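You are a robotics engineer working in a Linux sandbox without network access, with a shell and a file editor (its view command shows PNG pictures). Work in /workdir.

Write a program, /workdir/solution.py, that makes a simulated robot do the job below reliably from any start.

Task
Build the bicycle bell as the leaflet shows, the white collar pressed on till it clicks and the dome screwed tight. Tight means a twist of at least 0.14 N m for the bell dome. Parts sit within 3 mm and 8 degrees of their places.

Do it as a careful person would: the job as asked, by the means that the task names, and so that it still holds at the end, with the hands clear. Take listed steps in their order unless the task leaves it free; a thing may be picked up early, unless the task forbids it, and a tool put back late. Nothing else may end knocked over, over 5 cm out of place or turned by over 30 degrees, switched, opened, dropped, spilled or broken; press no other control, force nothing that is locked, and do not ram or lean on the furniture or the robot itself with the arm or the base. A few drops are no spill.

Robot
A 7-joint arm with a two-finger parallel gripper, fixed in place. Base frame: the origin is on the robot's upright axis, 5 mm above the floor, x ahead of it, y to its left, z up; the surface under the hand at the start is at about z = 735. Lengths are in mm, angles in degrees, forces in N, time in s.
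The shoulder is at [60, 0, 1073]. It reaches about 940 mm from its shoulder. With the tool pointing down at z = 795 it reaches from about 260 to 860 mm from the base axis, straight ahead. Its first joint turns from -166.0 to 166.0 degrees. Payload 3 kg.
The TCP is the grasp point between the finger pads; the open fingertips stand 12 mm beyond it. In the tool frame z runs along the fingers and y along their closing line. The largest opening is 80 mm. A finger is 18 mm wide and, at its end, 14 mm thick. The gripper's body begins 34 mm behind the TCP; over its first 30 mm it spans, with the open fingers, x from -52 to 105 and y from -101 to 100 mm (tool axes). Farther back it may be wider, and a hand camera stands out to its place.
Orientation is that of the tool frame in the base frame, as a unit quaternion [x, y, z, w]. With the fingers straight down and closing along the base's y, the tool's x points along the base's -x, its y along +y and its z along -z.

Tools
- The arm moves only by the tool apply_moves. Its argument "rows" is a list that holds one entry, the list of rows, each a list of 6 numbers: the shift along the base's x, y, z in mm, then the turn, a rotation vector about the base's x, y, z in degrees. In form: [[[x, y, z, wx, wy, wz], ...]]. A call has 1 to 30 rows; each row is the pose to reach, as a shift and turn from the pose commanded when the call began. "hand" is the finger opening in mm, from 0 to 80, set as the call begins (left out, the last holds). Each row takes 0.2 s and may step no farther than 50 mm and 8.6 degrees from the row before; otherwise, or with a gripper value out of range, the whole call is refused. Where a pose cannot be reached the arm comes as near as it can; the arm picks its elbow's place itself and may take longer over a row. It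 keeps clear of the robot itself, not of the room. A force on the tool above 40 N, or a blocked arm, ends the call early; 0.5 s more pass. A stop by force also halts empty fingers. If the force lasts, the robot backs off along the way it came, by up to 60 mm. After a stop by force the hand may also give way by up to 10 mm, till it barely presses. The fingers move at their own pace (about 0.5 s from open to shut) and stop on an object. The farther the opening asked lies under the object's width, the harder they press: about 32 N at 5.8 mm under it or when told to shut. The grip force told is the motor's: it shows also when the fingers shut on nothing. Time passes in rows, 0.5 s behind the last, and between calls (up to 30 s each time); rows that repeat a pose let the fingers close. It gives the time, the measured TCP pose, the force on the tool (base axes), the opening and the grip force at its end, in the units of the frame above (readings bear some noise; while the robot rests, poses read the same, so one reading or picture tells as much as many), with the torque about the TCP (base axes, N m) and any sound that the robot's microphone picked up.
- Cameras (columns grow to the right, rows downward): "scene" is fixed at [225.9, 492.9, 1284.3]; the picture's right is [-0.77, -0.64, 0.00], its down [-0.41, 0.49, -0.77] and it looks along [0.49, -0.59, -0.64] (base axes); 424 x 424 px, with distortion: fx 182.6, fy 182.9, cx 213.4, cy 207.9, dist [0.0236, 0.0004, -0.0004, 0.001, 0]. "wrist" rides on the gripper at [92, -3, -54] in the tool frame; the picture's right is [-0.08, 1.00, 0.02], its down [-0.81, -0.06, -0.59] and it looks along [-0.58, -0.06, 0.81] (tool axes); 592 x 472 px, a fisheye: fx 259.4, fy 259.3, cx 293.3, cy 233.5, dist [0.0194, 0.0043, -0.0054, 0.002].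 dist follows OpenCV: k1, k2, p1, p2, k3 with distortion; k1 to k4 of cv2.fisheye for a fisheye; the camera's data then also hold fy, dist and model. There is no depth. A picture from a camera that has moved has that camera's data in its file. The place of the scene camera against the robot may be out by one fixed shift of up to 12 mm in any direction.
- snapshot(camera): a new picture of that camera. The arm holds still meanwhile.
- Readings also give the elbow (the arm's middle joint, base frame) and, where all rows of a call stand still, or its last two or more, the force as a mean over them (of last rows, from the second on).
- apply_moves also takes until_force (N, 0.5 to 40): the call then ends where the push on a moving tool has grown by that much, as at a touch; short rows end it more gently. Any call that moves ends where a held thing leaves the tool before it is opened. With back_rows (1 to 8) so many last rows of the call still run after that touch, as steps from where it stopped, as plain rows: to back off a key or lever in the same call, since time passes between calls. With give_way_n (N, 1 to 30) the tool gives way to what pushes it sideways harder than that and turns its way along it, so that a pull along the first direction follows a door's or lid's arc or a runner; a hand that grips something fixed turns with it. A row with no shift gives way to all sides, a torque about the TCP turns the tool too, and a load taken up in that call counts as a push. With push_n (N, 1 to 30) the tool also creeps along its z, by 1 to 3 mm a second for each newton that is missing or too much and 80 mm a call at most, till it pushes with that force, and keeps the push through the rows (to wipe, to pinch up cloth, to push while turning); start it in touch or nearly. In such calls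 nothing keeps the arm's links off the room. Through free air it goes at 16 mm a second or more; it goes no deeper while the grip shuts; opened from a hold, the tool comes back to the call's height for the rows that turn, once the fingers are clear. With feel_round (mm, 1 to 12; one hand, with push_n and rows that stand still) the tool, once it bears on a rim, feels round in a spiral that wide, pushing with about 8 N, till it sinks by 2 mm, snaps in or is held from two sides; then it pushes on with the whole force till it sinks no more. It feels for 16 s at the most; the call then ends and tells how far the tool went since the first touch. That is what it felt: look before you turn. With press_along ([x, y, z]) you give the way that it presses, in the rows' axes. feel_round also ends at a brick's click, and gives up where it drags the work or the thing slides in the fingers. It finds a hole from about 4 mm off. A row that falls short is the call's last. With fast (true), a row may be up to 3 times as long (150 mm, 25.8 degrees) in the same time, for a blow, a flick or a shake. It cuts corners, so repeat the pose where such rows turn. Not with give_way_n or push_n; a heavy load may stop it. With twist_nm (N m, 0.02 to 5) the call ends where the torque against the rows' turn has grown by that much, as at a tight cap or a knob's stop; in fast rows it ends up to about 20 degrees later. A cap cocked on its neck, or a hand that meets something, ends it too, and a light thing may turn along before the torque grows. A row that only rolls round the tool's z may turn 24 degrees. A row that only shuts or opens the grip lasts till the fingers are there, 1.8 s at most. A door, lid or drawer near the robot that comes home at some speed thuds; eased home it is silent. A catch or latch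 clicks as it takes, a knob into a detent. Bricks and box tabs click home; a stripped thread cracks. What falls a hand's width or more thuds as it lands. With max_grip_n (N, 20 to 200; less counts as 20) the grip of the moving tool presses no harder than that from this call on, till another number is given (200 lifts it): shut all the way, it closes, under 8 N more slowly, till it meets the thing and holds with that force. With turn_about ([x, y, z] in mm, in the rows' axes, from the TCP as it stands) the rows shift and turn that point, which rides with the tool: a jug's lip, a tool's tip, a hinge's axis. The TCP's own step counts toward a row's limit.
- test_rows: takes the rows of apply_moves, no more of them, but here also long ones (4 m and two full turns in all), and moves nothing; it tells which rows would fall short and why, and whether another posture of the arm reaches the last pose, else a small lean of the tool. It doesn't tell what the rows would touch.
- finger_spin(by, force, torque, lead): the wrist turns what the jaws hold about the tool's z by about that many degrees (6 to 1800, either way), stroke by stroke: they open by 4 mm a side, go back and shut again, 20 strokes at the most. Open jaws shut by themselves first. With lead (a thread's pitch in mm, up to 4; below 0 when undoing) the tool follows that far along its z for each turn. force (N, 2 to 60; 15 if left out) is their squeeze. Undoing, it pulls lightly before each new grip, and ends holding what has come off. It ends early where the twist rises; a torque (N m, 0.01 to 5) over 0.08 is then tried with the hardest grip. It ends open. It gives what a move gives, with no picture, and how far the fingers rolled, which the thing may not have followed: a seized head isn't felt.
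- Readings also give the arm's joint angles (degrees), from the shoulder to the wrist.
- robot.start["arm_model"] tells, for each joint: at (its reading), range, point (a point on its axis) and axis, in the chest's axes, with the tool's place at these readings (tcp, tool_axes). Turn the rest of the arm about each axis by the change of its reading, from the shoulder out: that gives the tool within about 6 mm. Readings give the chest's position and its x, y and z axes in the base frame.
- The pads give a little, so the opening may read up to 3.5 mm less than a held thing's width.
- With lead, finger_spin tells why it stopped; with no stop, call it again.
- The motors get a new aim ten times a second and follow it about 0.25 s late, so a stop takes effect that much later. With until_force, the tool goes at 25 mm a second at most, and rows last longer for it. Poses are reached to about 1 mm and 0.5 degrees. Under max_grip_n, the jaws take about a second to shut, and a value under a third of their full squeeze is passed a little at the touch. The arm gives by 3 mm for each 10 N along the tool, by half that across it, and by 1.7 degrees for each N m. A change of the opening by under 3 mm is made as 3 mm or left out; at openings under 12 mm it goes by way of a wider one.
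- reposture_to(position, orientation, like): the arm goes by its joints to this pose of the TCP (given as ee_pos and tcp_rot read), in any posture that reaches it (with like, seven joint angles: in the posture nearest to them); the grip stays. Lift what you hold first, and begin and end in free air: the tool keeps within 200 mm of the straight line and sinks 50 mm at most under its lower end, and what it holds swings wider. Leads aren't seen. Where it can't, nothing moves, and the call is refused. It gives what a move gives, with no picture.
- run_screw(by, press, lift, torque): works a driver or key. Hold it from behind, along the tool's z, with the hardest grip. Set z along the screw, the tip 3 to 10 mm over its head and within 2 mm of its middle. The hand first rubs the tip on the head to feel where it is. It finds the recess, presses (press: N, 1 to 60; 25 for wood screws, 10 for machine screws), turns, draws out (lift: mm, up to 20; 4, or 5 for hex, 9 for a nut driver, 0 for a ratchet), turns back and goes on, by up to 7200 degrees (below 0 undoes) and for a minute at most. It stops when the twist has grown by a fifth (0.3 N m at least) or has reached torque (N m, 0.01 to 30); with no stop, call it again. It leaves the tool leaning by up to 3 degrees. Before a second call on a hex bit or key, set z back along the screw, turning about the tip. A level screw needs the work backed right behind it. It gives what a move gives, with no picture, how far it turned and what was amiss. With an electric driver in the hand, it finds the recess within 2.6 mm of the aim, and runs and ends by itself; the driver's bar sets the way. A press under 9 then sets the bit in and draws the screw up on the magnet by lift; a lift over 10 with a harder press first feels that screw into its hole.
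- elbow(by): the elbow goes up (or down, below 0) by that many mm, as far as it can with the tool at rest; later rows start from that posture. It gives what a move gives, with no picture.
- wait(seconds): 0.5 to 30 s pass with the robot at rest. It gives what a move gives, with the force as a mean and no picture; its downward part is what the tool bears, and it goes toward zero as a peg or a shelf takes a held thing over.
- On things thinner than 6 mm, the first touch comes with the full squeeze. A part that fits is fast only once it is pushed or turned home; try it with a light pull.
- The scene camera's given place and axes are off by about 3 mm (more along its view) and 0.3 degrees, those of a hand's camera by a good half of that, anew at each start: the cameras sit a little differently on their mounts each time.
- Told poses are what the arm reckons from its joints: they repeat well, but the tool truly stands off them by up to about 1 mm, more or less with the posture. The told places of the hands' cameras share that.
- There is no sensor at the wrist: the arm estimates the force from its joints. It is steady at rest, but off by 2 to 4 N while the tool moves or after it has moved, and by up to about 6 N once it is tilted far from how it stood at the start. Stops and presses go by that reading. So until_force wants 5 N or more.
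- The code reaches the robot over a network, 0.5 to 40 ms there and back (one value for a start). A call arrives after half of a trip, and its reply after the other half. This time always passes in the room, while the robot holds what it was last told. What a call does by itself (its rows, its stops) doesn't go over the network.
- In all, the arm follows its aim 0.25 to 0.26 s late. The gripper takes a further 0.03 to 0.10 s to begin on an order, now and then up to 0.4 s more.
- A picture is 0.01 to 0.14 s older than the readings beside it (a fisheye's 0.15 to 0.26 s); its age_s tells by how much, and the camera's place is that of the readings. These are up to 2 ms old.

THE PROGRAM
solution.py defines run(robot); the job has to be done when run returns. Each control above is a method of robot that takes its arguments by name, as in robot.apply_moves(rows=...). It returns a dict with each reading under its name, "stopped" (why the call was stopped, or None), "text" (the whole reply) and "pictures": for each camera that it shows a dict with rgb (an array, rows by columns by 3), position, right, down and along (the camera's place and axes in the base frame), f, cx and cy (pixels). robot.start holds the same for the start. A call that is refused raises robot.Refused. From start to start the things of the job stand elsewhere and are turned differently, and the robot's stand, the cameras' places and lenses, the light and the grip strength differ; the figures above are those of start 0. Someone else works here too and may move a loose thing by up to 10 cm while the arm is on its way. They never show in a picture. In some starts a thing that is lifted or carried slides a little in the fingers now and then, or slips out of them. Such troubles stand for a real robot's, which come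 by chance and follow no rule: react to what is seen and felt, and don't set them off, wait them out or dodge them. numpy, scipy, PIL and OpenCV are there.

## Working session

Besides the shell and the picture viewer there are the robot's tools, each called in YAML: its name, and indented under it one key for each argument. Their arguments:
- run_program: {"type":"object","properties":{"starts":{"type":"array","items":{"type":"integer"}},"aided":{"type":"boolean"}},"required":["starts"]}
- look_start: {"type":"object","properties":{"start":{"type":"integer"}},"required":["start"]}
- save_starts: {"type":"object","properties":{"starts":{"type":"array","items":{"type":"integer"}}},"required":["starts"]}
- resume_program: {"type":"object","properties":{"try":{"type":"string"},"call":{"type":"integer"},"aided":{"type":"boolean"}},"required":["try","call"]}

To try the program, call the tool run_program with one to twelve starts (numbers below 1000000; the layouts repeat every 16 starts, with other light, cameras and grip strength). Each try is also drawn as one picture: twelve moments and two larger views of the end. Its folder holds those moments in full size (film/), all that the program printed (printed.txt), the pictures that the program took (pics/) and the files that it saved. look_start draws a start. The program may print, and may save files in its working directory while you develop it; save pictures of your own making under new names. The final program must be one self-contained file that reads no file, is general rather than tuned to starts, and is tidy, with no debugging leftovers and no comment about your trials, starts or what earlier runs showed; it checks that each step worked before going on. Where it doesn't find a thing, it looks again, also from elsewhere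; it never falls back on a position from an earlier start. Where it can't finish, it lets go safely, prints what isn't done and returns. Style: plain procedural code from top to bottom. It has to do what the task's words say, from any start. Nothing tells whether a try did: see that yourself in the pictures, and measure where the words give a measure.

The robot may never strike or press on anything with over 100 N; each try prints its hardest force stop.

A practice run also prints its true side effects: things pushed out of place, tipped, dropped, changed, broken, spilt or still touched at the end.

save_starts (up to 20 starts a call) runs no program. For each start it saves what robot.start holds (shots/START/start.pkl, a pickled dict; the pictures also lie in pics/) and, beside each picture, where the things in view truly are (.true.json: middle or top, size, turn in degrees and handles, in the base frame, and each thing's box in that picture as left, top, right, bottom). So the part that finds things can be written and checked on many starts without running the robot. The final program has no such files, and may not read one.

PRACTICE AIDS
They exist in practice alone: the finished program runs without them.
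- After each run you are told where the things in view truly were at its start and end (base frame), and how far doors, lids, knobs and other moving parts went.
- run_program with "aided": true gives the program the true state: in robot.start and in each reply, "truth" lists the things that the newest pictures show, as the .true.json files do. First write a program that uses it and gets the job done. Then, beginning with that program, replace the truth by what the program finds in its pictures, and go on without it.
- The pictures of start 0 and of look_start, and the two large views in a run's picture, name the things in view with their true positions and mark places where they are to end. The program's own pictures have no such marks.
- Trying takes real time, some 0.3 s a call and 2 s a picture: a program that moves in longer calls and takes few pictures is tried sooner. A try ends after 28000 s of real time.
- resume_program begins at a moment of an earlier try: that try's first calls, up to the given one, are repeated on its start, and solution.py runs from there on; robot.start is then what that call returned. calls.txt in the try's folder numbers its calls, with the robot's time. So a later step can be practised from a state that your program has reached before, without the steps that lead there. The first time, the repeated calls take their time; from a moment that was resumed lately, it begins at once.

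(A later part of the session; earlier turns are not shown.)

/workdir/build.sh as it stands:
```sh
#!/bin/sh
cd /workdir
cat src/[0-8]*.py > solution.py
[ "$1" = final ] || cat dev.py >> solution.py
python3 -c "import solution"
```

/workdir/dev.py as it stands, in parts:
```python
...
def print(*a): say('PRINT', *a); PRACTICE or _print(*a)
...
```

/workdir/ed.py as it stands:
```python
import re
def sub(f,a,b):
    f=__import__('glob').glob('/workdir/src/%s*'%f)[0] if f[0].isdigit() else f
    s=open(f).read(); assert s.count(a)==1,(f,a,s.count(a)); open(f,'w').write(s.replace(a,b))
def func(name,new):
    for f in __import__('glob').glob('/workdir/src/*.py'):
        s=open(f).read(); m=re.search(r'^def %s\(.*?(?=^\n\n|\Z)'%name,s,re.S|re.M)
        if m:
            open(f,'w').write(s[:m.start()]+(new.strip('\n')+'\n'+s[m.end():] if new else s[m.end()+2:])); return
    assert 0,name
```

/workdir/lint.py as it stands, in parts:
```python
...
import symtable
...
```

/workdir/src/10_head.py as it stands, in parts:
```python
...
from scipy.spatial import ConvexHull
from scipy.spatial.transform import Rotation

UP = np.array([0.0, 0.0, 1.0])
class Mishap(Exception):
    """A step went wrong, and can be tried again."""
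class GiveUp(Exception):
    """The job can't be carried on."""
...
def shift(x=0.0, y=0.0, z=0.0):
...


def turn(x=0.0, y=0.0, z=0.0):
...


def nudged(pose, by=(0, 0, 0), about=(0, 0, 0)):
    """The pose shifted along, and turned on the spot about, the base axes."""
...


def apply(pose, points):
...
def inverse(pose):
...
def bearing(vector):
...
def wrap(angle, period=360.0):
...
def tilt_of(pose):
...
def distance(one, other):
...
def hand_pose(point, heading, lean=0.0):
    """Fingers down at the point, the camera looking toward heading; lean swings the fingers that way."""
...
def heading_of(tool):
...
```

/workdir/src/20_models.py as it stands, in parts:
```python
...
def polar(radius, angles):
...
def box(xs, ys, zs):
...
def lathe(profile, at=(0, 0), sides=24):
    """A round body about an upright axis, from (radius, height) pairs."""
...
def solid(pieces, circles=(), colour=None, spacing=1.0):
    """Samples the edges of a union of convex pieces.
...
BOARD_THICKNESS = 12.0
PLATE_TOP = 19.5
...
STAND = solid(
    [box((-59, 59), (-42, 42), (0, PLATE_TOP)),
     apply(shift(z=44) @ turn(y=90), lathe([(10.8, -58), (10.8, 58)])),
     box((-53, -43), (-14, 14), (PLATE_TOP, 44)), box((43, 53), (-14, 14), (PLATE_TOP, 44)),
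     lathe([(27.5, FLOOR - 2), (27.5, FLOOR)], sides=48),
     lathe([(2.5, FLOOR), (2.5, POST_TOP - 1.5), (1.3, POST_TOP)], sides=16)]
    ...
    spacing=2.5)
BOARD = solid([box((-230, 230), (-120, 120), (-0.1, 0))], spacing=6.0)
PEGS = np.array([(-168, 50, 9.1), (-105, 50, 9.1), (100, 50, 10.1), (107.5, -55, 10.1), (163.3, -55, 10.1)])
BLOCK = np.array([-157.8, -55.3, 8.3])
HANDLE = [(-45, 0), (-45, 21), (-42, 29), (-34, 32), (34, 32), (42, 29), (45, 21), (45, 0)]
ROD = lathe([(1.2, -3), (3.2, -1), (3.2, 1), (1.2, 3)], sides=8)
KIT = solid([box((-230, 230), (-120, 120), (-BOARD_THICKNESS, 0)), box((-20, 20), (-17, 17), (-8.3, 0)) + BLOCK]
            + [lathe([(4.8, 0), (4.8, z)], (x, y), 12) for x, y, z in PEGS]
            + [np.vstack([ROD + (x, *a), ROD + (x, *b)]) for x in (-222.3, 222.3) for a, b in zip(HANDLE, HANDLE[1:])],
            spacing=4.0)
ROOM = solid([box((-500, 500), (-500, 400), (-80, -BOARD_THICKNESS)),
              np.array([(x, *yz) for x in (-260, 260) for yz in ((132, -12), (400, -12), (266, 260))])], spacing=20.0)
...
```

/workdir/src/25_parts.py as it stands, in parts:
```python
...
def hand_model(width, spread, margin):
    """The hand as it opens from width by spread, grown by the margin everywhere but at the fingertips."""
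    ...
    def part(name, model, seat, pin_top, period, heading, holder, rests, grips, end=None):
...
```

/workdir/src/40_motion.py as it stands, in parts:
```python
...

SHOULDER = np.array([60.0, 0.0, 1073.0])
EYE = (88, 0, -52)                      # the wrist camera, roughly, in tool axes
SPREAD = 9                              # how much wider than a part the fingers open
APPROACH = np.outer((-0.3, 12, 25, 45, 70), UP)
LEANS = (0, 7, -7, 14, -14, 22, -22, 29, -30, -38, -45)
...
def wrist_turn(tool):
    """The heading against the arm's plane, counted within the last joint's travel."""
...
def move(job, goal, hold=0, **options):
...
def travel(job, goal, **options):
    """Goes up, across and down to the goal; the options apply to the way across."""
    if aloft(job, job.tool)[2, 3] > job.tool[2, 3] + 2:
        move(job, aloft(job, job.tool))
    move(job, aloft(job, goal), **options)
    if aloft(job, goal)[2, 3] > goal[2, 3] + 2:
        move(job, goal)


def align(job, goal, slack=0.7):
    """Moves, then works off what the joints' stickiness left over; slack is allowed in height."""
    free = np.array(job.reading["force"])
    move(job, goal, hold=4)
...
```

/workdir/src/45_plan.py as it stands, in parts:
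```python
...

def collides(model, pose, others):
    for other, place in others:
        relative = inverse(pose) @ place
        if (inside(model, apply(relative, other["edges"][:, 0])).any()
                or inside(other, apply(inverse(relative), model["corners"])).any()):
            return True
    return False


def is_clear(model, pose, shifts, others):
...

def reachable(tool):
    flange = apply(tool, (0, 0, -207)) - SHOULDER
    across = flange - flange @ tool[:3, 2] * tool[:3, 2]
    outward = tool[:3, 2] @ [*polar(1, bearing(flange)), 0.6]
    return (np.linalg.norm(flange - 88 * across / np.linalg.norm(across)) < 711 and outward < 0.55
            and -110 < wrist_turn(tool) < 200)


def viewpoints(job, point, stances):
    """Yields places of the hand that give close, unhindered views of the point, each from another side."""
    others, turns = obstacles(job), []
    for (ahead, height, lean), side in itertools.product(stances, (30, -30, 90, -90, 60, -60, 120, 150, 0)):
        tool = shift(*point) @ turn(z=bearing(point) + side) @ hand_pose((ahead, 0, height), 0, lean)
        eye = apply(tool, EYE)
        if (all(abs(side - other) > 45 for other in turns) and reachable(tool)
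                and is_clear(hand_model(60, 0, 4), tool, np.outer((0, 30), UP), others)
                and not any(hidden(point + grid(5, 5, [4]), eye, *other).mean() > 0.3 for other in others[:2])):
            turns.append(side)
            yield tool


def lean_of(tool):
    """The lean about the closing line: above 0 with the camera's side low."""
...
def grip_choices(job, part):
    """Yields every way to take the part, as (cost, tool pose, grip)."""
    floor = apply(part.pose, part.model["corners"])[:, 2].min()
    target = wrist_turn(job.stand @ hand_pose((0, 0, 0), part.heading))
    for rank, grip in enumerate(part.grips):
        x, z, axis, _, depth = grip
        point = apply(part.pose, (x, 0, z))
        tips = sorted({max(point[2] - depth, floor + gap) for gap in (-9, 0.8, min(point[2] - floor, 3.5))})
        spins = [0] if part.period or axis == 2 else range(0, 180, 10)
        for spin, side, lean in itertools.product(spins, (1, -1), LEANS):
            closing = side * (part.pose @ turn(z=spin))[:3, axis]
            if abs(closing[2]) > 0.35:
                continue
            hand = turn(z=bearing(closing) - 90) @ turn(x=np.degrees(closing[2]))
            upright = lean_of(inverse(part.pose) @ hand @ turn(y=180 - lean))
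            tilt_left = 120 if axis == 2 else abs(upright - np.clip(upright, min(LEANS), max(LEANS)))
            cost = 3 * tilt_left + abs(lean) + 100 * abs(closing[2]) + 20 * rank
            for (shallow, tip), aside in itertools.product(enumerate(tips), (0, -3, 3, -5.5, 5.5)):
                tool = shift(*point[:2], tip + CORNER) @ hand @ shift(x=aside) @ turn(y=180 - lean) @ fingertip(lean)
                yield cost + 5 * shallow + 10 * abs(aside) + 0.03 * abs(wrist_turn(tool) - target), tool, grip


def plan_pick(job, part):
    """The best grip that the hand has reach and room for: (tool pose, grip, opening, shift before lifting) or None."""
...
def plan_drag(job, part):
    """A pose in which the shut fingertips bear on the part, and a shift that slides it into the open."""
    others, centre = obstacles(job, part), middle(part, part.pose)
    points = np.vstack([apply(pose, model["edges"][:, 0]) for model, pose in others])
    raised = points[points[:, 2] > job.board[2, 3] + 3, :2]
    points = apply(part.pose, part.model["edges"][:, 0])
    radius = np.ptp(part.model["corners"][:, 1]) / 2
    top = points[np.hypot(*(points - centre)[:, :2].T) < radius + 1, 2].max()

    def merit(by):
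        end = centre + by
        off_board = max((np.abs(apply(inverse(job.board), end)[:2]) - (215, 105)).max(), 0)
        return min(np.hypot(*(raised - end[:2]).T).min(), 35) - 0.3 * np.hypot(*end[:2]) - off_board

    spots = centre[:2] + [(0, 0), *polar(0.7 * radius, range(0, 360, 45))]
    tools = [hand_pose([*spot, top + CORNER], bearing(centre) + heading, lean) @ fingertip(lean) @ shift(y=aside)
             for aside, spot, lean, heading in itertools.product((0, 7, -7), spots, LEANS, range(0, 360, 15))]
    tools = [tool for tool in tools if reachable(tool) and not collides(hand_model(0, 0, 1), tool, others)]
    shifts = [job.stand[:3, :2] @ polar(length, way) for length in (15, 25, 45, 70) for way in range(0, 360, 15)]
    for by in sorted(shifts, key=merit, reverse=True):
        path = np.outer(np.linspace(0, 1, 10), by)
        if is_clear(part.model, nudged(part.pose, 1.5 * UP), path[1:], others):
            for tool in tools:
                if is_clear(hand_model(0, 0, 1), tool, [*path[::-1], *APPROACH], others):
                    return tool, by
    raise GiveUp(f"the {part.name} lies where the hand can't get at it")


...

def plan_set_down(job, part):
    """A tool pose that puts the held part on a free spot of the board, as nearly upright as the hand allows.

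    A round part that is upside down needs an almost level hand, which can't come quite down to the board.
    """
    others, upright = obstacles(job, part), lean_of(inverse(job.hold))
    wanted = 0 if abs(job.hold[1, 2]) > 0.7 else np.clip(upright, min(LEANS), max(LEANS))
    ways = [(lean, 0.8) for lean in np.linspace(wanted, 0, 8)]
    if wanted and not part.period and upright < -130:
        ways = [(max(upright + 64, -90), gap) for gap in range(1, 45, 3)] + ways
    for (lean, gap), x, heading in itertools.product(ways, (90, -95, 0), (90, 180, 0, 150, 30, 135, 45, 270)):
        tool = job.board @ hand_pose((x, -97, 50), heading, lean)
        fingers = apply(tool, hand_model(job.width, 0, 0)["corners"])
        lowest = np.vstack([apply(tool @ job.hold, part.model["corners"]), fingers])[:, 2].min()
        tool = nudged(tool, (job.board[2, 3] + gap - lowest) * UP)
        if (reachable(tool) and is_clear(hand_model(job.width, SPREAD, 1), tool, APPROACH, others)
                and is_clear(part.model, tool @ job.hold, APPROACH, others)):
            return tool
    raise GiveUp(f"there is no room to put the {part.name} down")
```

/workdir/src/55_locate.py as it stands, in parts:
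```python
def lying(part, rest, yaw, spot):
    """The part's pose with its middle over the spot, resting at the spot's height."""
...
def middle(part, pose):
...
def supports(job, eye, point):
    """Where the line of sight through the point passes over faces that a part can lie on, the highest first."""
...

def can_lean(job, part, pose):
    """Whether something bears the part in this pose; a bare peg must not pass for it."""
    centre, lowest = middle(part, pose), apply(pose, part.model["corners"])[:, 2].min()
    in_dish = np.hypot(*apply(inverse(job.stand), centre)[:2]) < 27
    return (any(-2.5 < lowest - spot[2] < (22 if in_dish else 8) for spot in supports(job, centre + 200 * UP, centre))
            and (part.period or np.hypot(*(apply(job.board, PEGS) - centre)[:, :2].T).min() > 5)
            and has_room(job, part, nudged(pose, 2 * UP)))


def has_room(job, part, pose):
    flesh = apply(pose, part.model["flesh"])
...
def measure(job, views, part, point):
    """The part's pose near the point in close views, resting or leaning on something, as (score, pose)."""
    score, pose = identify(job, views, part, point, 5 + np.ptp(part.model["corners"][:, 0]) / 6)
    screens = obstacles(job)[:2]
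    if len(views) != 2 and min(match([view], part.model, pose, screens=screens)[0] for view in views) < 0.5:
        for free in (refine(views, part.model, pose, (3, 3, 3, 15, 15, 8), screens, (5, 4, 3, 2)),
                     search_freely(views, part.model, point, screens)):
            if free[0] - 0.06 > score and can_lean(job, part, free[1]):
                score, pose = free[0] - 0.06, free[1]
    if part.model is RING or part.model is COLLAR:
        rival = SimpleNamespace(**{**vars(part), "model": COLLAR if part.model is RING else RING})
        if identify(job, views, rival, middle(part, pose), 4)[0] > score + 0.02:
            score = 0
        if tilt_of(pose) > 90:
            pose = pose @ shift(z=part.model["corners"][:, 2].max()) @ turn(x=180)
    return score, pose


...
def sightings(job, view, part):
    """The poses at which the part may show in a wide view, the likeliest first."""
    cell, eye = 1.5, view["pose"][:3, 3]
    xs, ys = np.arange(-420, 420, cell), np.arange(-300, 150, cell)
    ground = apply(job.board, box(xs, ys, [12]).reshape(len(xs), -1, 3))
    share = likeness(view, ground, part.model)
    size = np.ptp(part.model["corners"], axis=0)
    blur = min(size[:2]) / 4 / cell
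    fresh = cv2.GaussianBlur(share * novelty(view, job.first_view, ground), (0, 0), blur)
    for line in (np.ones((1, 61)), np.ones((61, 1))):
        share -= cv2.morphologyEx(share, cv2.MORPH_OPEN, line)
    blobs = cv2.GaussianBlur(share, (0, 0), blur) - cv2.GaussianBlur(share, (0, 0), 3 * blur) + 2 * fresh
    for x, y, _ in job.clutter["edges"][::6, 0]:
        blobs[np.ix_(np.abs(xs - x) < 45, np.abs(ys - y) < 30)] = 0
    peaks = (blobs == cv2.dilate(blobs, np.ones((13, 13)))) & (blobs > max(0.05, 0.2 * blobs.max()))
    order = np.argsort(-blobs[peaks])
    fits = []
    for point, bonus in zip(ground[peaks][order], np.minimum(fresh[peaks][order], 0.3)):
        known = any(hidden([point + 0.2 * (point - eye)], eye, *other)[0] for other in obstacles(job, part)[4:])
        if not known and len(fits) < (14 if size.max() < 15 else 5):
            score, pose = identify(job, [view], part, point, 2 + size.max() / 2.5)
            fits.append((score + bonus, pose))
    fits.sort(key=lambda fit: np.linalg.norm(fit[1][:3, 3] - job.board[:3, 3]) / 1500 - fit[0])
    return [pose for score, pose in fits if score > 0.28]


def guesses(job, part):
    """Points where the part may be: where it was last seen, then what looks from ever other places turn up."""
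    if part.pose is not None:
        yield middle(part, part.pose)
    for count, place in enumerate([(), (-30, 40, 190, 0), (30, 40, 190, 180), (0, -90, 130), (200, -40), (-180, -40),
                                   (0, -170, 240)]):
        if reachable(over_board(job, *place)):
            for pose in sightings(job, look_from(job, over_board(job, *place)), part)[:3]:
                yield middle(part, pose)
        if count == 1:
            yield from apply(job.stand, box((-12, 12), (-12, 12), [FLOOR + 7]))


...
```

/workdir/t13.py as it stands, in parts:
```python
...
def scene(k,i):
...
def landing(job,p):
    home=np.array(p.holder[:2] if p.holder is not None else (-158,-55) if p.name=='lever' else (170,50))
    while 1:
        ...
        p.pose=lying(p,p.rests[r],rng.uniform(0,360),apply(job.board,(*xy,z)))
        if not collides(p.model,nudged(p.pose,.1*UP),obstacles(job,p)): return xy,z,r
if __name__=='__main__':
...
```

```bash
cd /workdir && cat > e9.py <<'E'
from ed import *
func('reachable','''
def reachable(tool):
    """Whether the arm is long enough for the pose, and its wrist bends and turns far enough."""
    flange = apply(tool, (0, 0, -207)) - SHOULDER
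    out = np.r_[polar(1, bearing(flange)), 0]
    across = out - out @ tool[:3, 2] * tool[:3, 2]
    wrist = flange - 88 * across / np.linalg.norm(across)
    span = np.linalg.norm(wrist)
    bend = np.arccos(np.clip((span ** 2 + FOREARM ** 2 - UPPER_ARM ** 2) / (2 * span * FOREARM), -1, 1))
    dip = bend - np.arcsin(wrist[2] / span) + np.radians(12)
    backward = tool[:3, 2] @ (np.sin(dip) * out + np.cos(dip) * UP)
    return span < 711 and backward < 0.45 and -110 < wrist_turn(tool) < 200
''')
sub('40','''SHOULDER = np.array([60.0, 0.0, 1073.0])
''','''SHOULDER = np.array([60.0, 0.0, 1073.0])
UPPER_ARM, FOREARM = 327.0, 393.0
''')
sub('40','''        move(job, goal)


def align''','''        move(job, goal)
    if distance(job.tool, goal) > 15:
        raise Mishap("the arm fell short")


def align''')
func('plan_set_down','''
def resting(job, part, tool, level):
    """The tool pose moved up or down till the held part or a finger is just above the level."""
    points = np.vstack([apply(job.hold, part.model["corners"]), hand_model(job.width, 0, 0)["corners"]])
    return nudged(tool, (level + 0.8 - apply(tool, points)[:, 2].min()) * UP)


def propped(job, part, lean):
    """Yields tool poses, in the board's axes, that stand the held part against a low edge."""
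    for x, y, foot, top, outward in PROPS:
        tool = resting(job, part, hand_pose((0, 0, 0), 180 * (lean > 0), lean), foot)
        points = apply(tool @ job.hold, part.model["corners"])
        for gap in (1, 2, 3, 4):
            yield shift(x, y) @ turn(z=outward) @ shift(x=gap - points[points[:, 2] < top, 0].min()) @ tool


def plan_set_down(job, part):
    """A tool pose that puts the held part down as nearly upright as the hand allows.

    A round part that would roll back from there is propped up, to be turned further with the next grip.
    """
    others, upright = obstacles(job, part), lean_of(inverse(job.hold))
    wanted = 0 if abs(job.hold[1, 2]) > 0.7 else np.clip(upright, min(LEANS), max(LEANS))
    leans = np.linspace(wanted, 0, 8)
    tools = [resting(job, part, hand_pose((x, -97, 0), heading, lean), 0)
             for lean, x, heading in itertools.product(leans, (90, -95, 0), (90, 180, 0, 150, 30, 135, 45, 270))]
    if wanted and not part.period and abs(upright - wanted) > 70:
        tools = [tool for lean in leans[:5] for tool in propped(job, part, lean)] + tools
    for tool in job.board @ tools:
        if (reachable(tool) and is_clear(hand_model(job.width, SPREAD, 1), tool, APPROACH, others)
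                and is_clear(part.model, tool @ job.hold, APPROACH, others)):
            return tool
    raise GiveUp(f"there is no room to put the {part.name} down")
''')
sub('20','''ROD = lathe(''','''# Low edges of the block and the board: x, y, the heights of foot and top, and the way they face.
PROPS = [(BLOCK[0] + x, BLOCK[1] + y, 0, BLOCK[2], bearing((x, y))) for x, y in ((0, -17), (20, 0), (0, 17), (-20, 0))]
PROPS += [(x, -120, -BOARD_THICKNESS, 0, -90) for x in (-150, 0, 150)]
ROD = lathe(''')
sub('20','''BOARD = solid(''','''PLATE = solid([box((-61, 61), (-44, 44), (0, PLATE_TOP))], spacing=2.5)  # with its rounded rim, which hardly shows
BOARD = solid(''')
func('obstacles','''
def fixtures(job):
    return [(STAND, job.stand), (KIT, job.board)]


def loose_parts(job, but=None):
    return [(part.model, part.pose) for part in job.parts if part.pose is not None and part is not but]


def obstacles(job, but=None):
    return [*fixtures(job), (PLATE, job.stand), (ROOM, job.board), (job.clutter, job.board), *loose_parts(job, but)]
''')
import glob
for f in glob.glob('src/*.py'):
    s=open(f).read(); open(f,'w').write(s.replace('obstacles(job)[:2]','fixtures(job)').replace('others[:2]','fixtures(job)').replace('obstacles(job, part)[4:]','loose_parts(job, part)'))
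sub('45','tips = sorted({max(point[2] - depth, floor + gap) for gap in (-9, 0.8, min(point[2] - floor, 3.5))})',
 'tips = sorted({max(point[2] - depth, level) for level in (-np.inf, floor + 0.8, point[2] - 1)})')
sub('45','yield cost + 5 * shallow + 10 * abs(aside) + 0.03 * abs(wrist_turn(tool) - target), tool, grip',
 'yield cost + 5 * shallow ** 3 + 10 * abs(aside) + 0.03 * abs(wrist_turn(tool) - target), tool, grip')
sub('45','tips = sorted({max(point[2] - depth, level) for level in (-np.inf, floor + 0.8, point[2] - 1)})',
 'tips = {max(point[2] - depth, level): extra for level, extra in ((point[2] - 1, 40), (floor + 0.8, 5), (0, 0))}')
sub('45','for (shallow, tip), aside in itertools.product(enumerate(tips),','for (tip, shallow), aside in itertools.product(tips.items(),')
sub('45','5 * shallow ** 3','shallow')
sub('45','''            cost = 3 * tilt_left + abs(lean) + 100 * abs(closing[2]) + 20 * rank
''','''            on_end = part.period > 0 and axis == 1 and tilt_left > 50
            cost = 3 * tilt_left + 200 * on_end + abs(lean) + 100 * abs(closing[2]) + 20 * rank
''')
func('can_lean','''
def can_lean(job, part, pose):
    """Whether something bears the part in this pose, and props it if it is aslant; a bare peg must not pass for it."""
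    centre, points = middle(part, pose), apply(pose, part.model["edges"][:, 0])
    lowest, in_dish = points[:, 2].min(), np.hypot(*apply(inverse(job.stand), centre)[:2]) < 27
    return (any(-2.5 < lowest - spot[2] < (22 if in_dish else 8) for spot in supports(job, centre + 200 * UP, centre))
            and (tilt_of(pose) > 60 or cdist(raised_points(job, part, lowest + 2), points).min() < 5)
            and (part.period or cdist(apply(job.board, PEGS)[:, :2], [centre[:2]]).min() > 5)
            and has_room(job, part, nudged(pose, 2 * UP)))
''')
sub('45','''    points = np.vstack([apply(pose, model["edges"][:, 0]) for model, pose in others])
    raised = points[points[:, 2] > job.board[2, 3] + 3, :2]
''','''    raised = raised_points(job, part, job.board[2, 3] + 3)[:, :2]
''')
sub('45','''def collides(''','''def raised_points(job, but, level):
    points = np.vstack([apply(pose, model["edges"][:, 0]) for model, pose in obstacles(job, but)])
    return points[points[:, 2] > level]


def collides(''')
sub('10','from scipy.spatial.transform','from scipy.spatial.distance import cdist\nfrom scipy.spatial.transform')
E
cp -r src my/src_before_e9; python3 e9.py; ./build.sh; python3 lint.py | grep -v shadows; cat > t28.py <<'E'
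import sys; sys.argv=[0,0]
from t13 import *
def desc(job,t): return '%s h%.0f l%.0f'%(apply(inverse(job.board),t[:3,3]).round().astype(int),wrap(heading_of(inverse(job.board)@t)),lean_of(t))
for i in (1,6):
  for k in range(len(O)):
    job,p=scene(k,i); p.pose=lying(p,turn(x=180),0,apply(job.board,(-95,0,0) if i==1 else (120,0,0))); s='%s %d:'%(p.name,k)
    for n in range(3):
        r=plan_pick(job,p)
        if r is None: s+=' NOPICK'; break
        job.hold=inverse(r[0])@p.pose; job.width=r[1][3]; p.pose=None
        t=plan_set_down(job,p); p.pose=nudged(t@job.hold,-.8*UP); s+=' pick l%.0f -> %s tilt %.0f;'%(lean_of(r[0]),desc(job,t),tilt_of(p.pose))
        if tilt_of(p.pose)<66: break
    print(s)
E
OMP_NUM_THREADS=1 python3 t28.py
```

```text
unused run
gear 0: pick l29 -> [-158  -86   14] h-90 l-45 tilt 106; pick l22 -> [ 90 -97  14] h90 l-26 tilt 58;
gear 1: pick l29 -> [-158  -84   16] h-90 l-32 tilt 119; pick l22 -> [ 90 -97  14] h90 l-26 tilt 71; pick l29 -> [ 90 -97  14] h90 l-24 tilt 18;
gear 2: pick l29 -> [-158  -86   14] h-90 l-45 tilt 106; pick l14 -> [ 90 -97  14] h90 l-26 tilt 66; pick l22 -> [ 90 -97  14] h90 l-25 tilt 19;
gear 3: pick l29 -> [-158  -86   14] h-90 l-45 tilt 106; pick l22 -> [ 90 -97  14] h90 l-26 tilt 58;
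gear 4: pick l29 -> [-158  -86   14] h-90 l-45 tilt 106; pick l22 -> [ 90 -97  14] h90 l-26 tilt 58;
gear 5: pick l29 -> [-158  -85   15] h-90 l-39 tilt 112; pick l22 -> [ 90 -97  14] h90 l-26 tilt 65;
gear 6: pick l29 -> [-158  -86   14] h-90 l-45 tilt 106; pick l22 -> [ 90 -97  14] h90 l-26 tilt 58;
gear 7: pick l29 -> [-158  -86   14] h-90 l-45 tilt 106; pick l22 -> [ 90 -97  14] h90 l-26 tilt 58;
gear 8: pick l29 -> [-158  -85   15] h-90 l-39 tilt 112; pick l22 -> [ 90 -97  14] h90 l-26 tilt 65;
gear 9: pick l29 -> [-158  -85   15] h-90 l-39 tilt 112; pick l22 -> [ 90 -97  14] h90 l-26 tilt 65;
gear 10: pick l29 -> [-158  -86   14] h-90 l-45 tilt 106; pick l22 -> [ 90 -97  14] h90 l-26 tilt 58;
gear 11: pick l29 -> [-158  -86   14] h-90 l-45 tilt 106; pick l22 -> [ 90 -97  14] h90 l-26 tilt 58;
gear 12: pick l29 -> [-158  -86   14] h-90 l-45 tilt 106; pick l22 -> [ 90 -97  14] h90 l-26 tilt 58;
gear 13: pick l29 -> [-158  -86   14] h-90 l-45 tilt 106; pick l22 -> [ 90 -97  14] h90 l-26 tilt 58;
dome 0: pick l29 -> [-158  -91   32] h-90 l-45 tilt 106; pick l29 -> [ 90 -97  23] h0 l-45 tilt 32;
dome 1: pick l29 -> [-197  -55   32] h-180 l-45 tilt 106; pick l29 -> [ 90 -97  23] h0 l-45 tilt 32;
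dome 2: pick l29 -> [-158  -91   32] h-90 l-45 tilt 106; pick l22 -> [ 90 -97  26] h0 l-45 tilt 39;
dome 3: pick l29 -> [-158  -91   32] h-90 l-45 tilt 106; pick l22 -> [-95 -97  26] h-180 l-45 tilt 39;
dome 4: pick l29 -> [-158  -91   32] h-90 l-45 tilt 106; pick l29 -> [ 90 -97  23] h0 l-45 tilt 32;
dome 5: pick l29 -> [-197  -55   32] h-180 l-45 tilt 106; pick l29 -> [ 90 -97  23] h0 l-45 tilt 32;
dome 6: pick l29 -> [-158  -91   32] h-90 l-45 tilt 106; pick l29 -> [ 90 -97  23] h0 l-45 tilt 32;
dome 7: pick l29 -> [-158  -91   32] h-90 l-45 tilt 106; pick l29 -> [ 90 -97  23] h0 l-45 tilt 32;
dome 8: pick l29 -> [-197  -55   32] h-180 l-45 tilt 106; pick l29 -> [ 90 -97  23] h0 l-45 tilt 32;
dome 9: pick l29 -> [-197  -55   32] h-180 l-45 tilt 106; pick l29 -> [ 90 -97  23] h0 l-45 tilt 32;
dome 10: pick l29 -> [-158  -91   32] h-90 l-45 tilt 106; pick l29 -> [ 90 -97  23] h0 l-45 tilt 32;
dome 11: pick l29 -> [-158  -91   32] h-90 l-45 tilt 106; pick l29 -> [ 90 -97  23] h0 l-45 tilt 32;
dome 12: pick l29 -> [-158  -91   32] h-90 l-45 tilt 106; pick l29 -> [ 90 -97  23] h0 l-45 tilt 32;
dome 13: pick l29 -> [-158  -91   32] h-90 l-45 tilt 106; pick l29 -> [ 90 -97  23] h0 l-45 tilt 32;
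```

```bash
cd /workdir && cat build.sh && wc -l src/* dev.py
```

```text
#!/bin/sh
cd /workdir
cat src/[0-8]*.py > solution.py
[ "$1" = final ] || cat dev.py >> solution.py
python3 -c "import solution"
   87 src/10_head.py
  128 src/20_models.py
   45 src/25_parts.py
  221 src/30_vision.py
  119 src/40_motion.py
  197 src/45_plan.py
  137 src/50_survey.py
  152 src/55_locate.py
  283 src/60_steps.py
   86 dev.py
 1455 total
```

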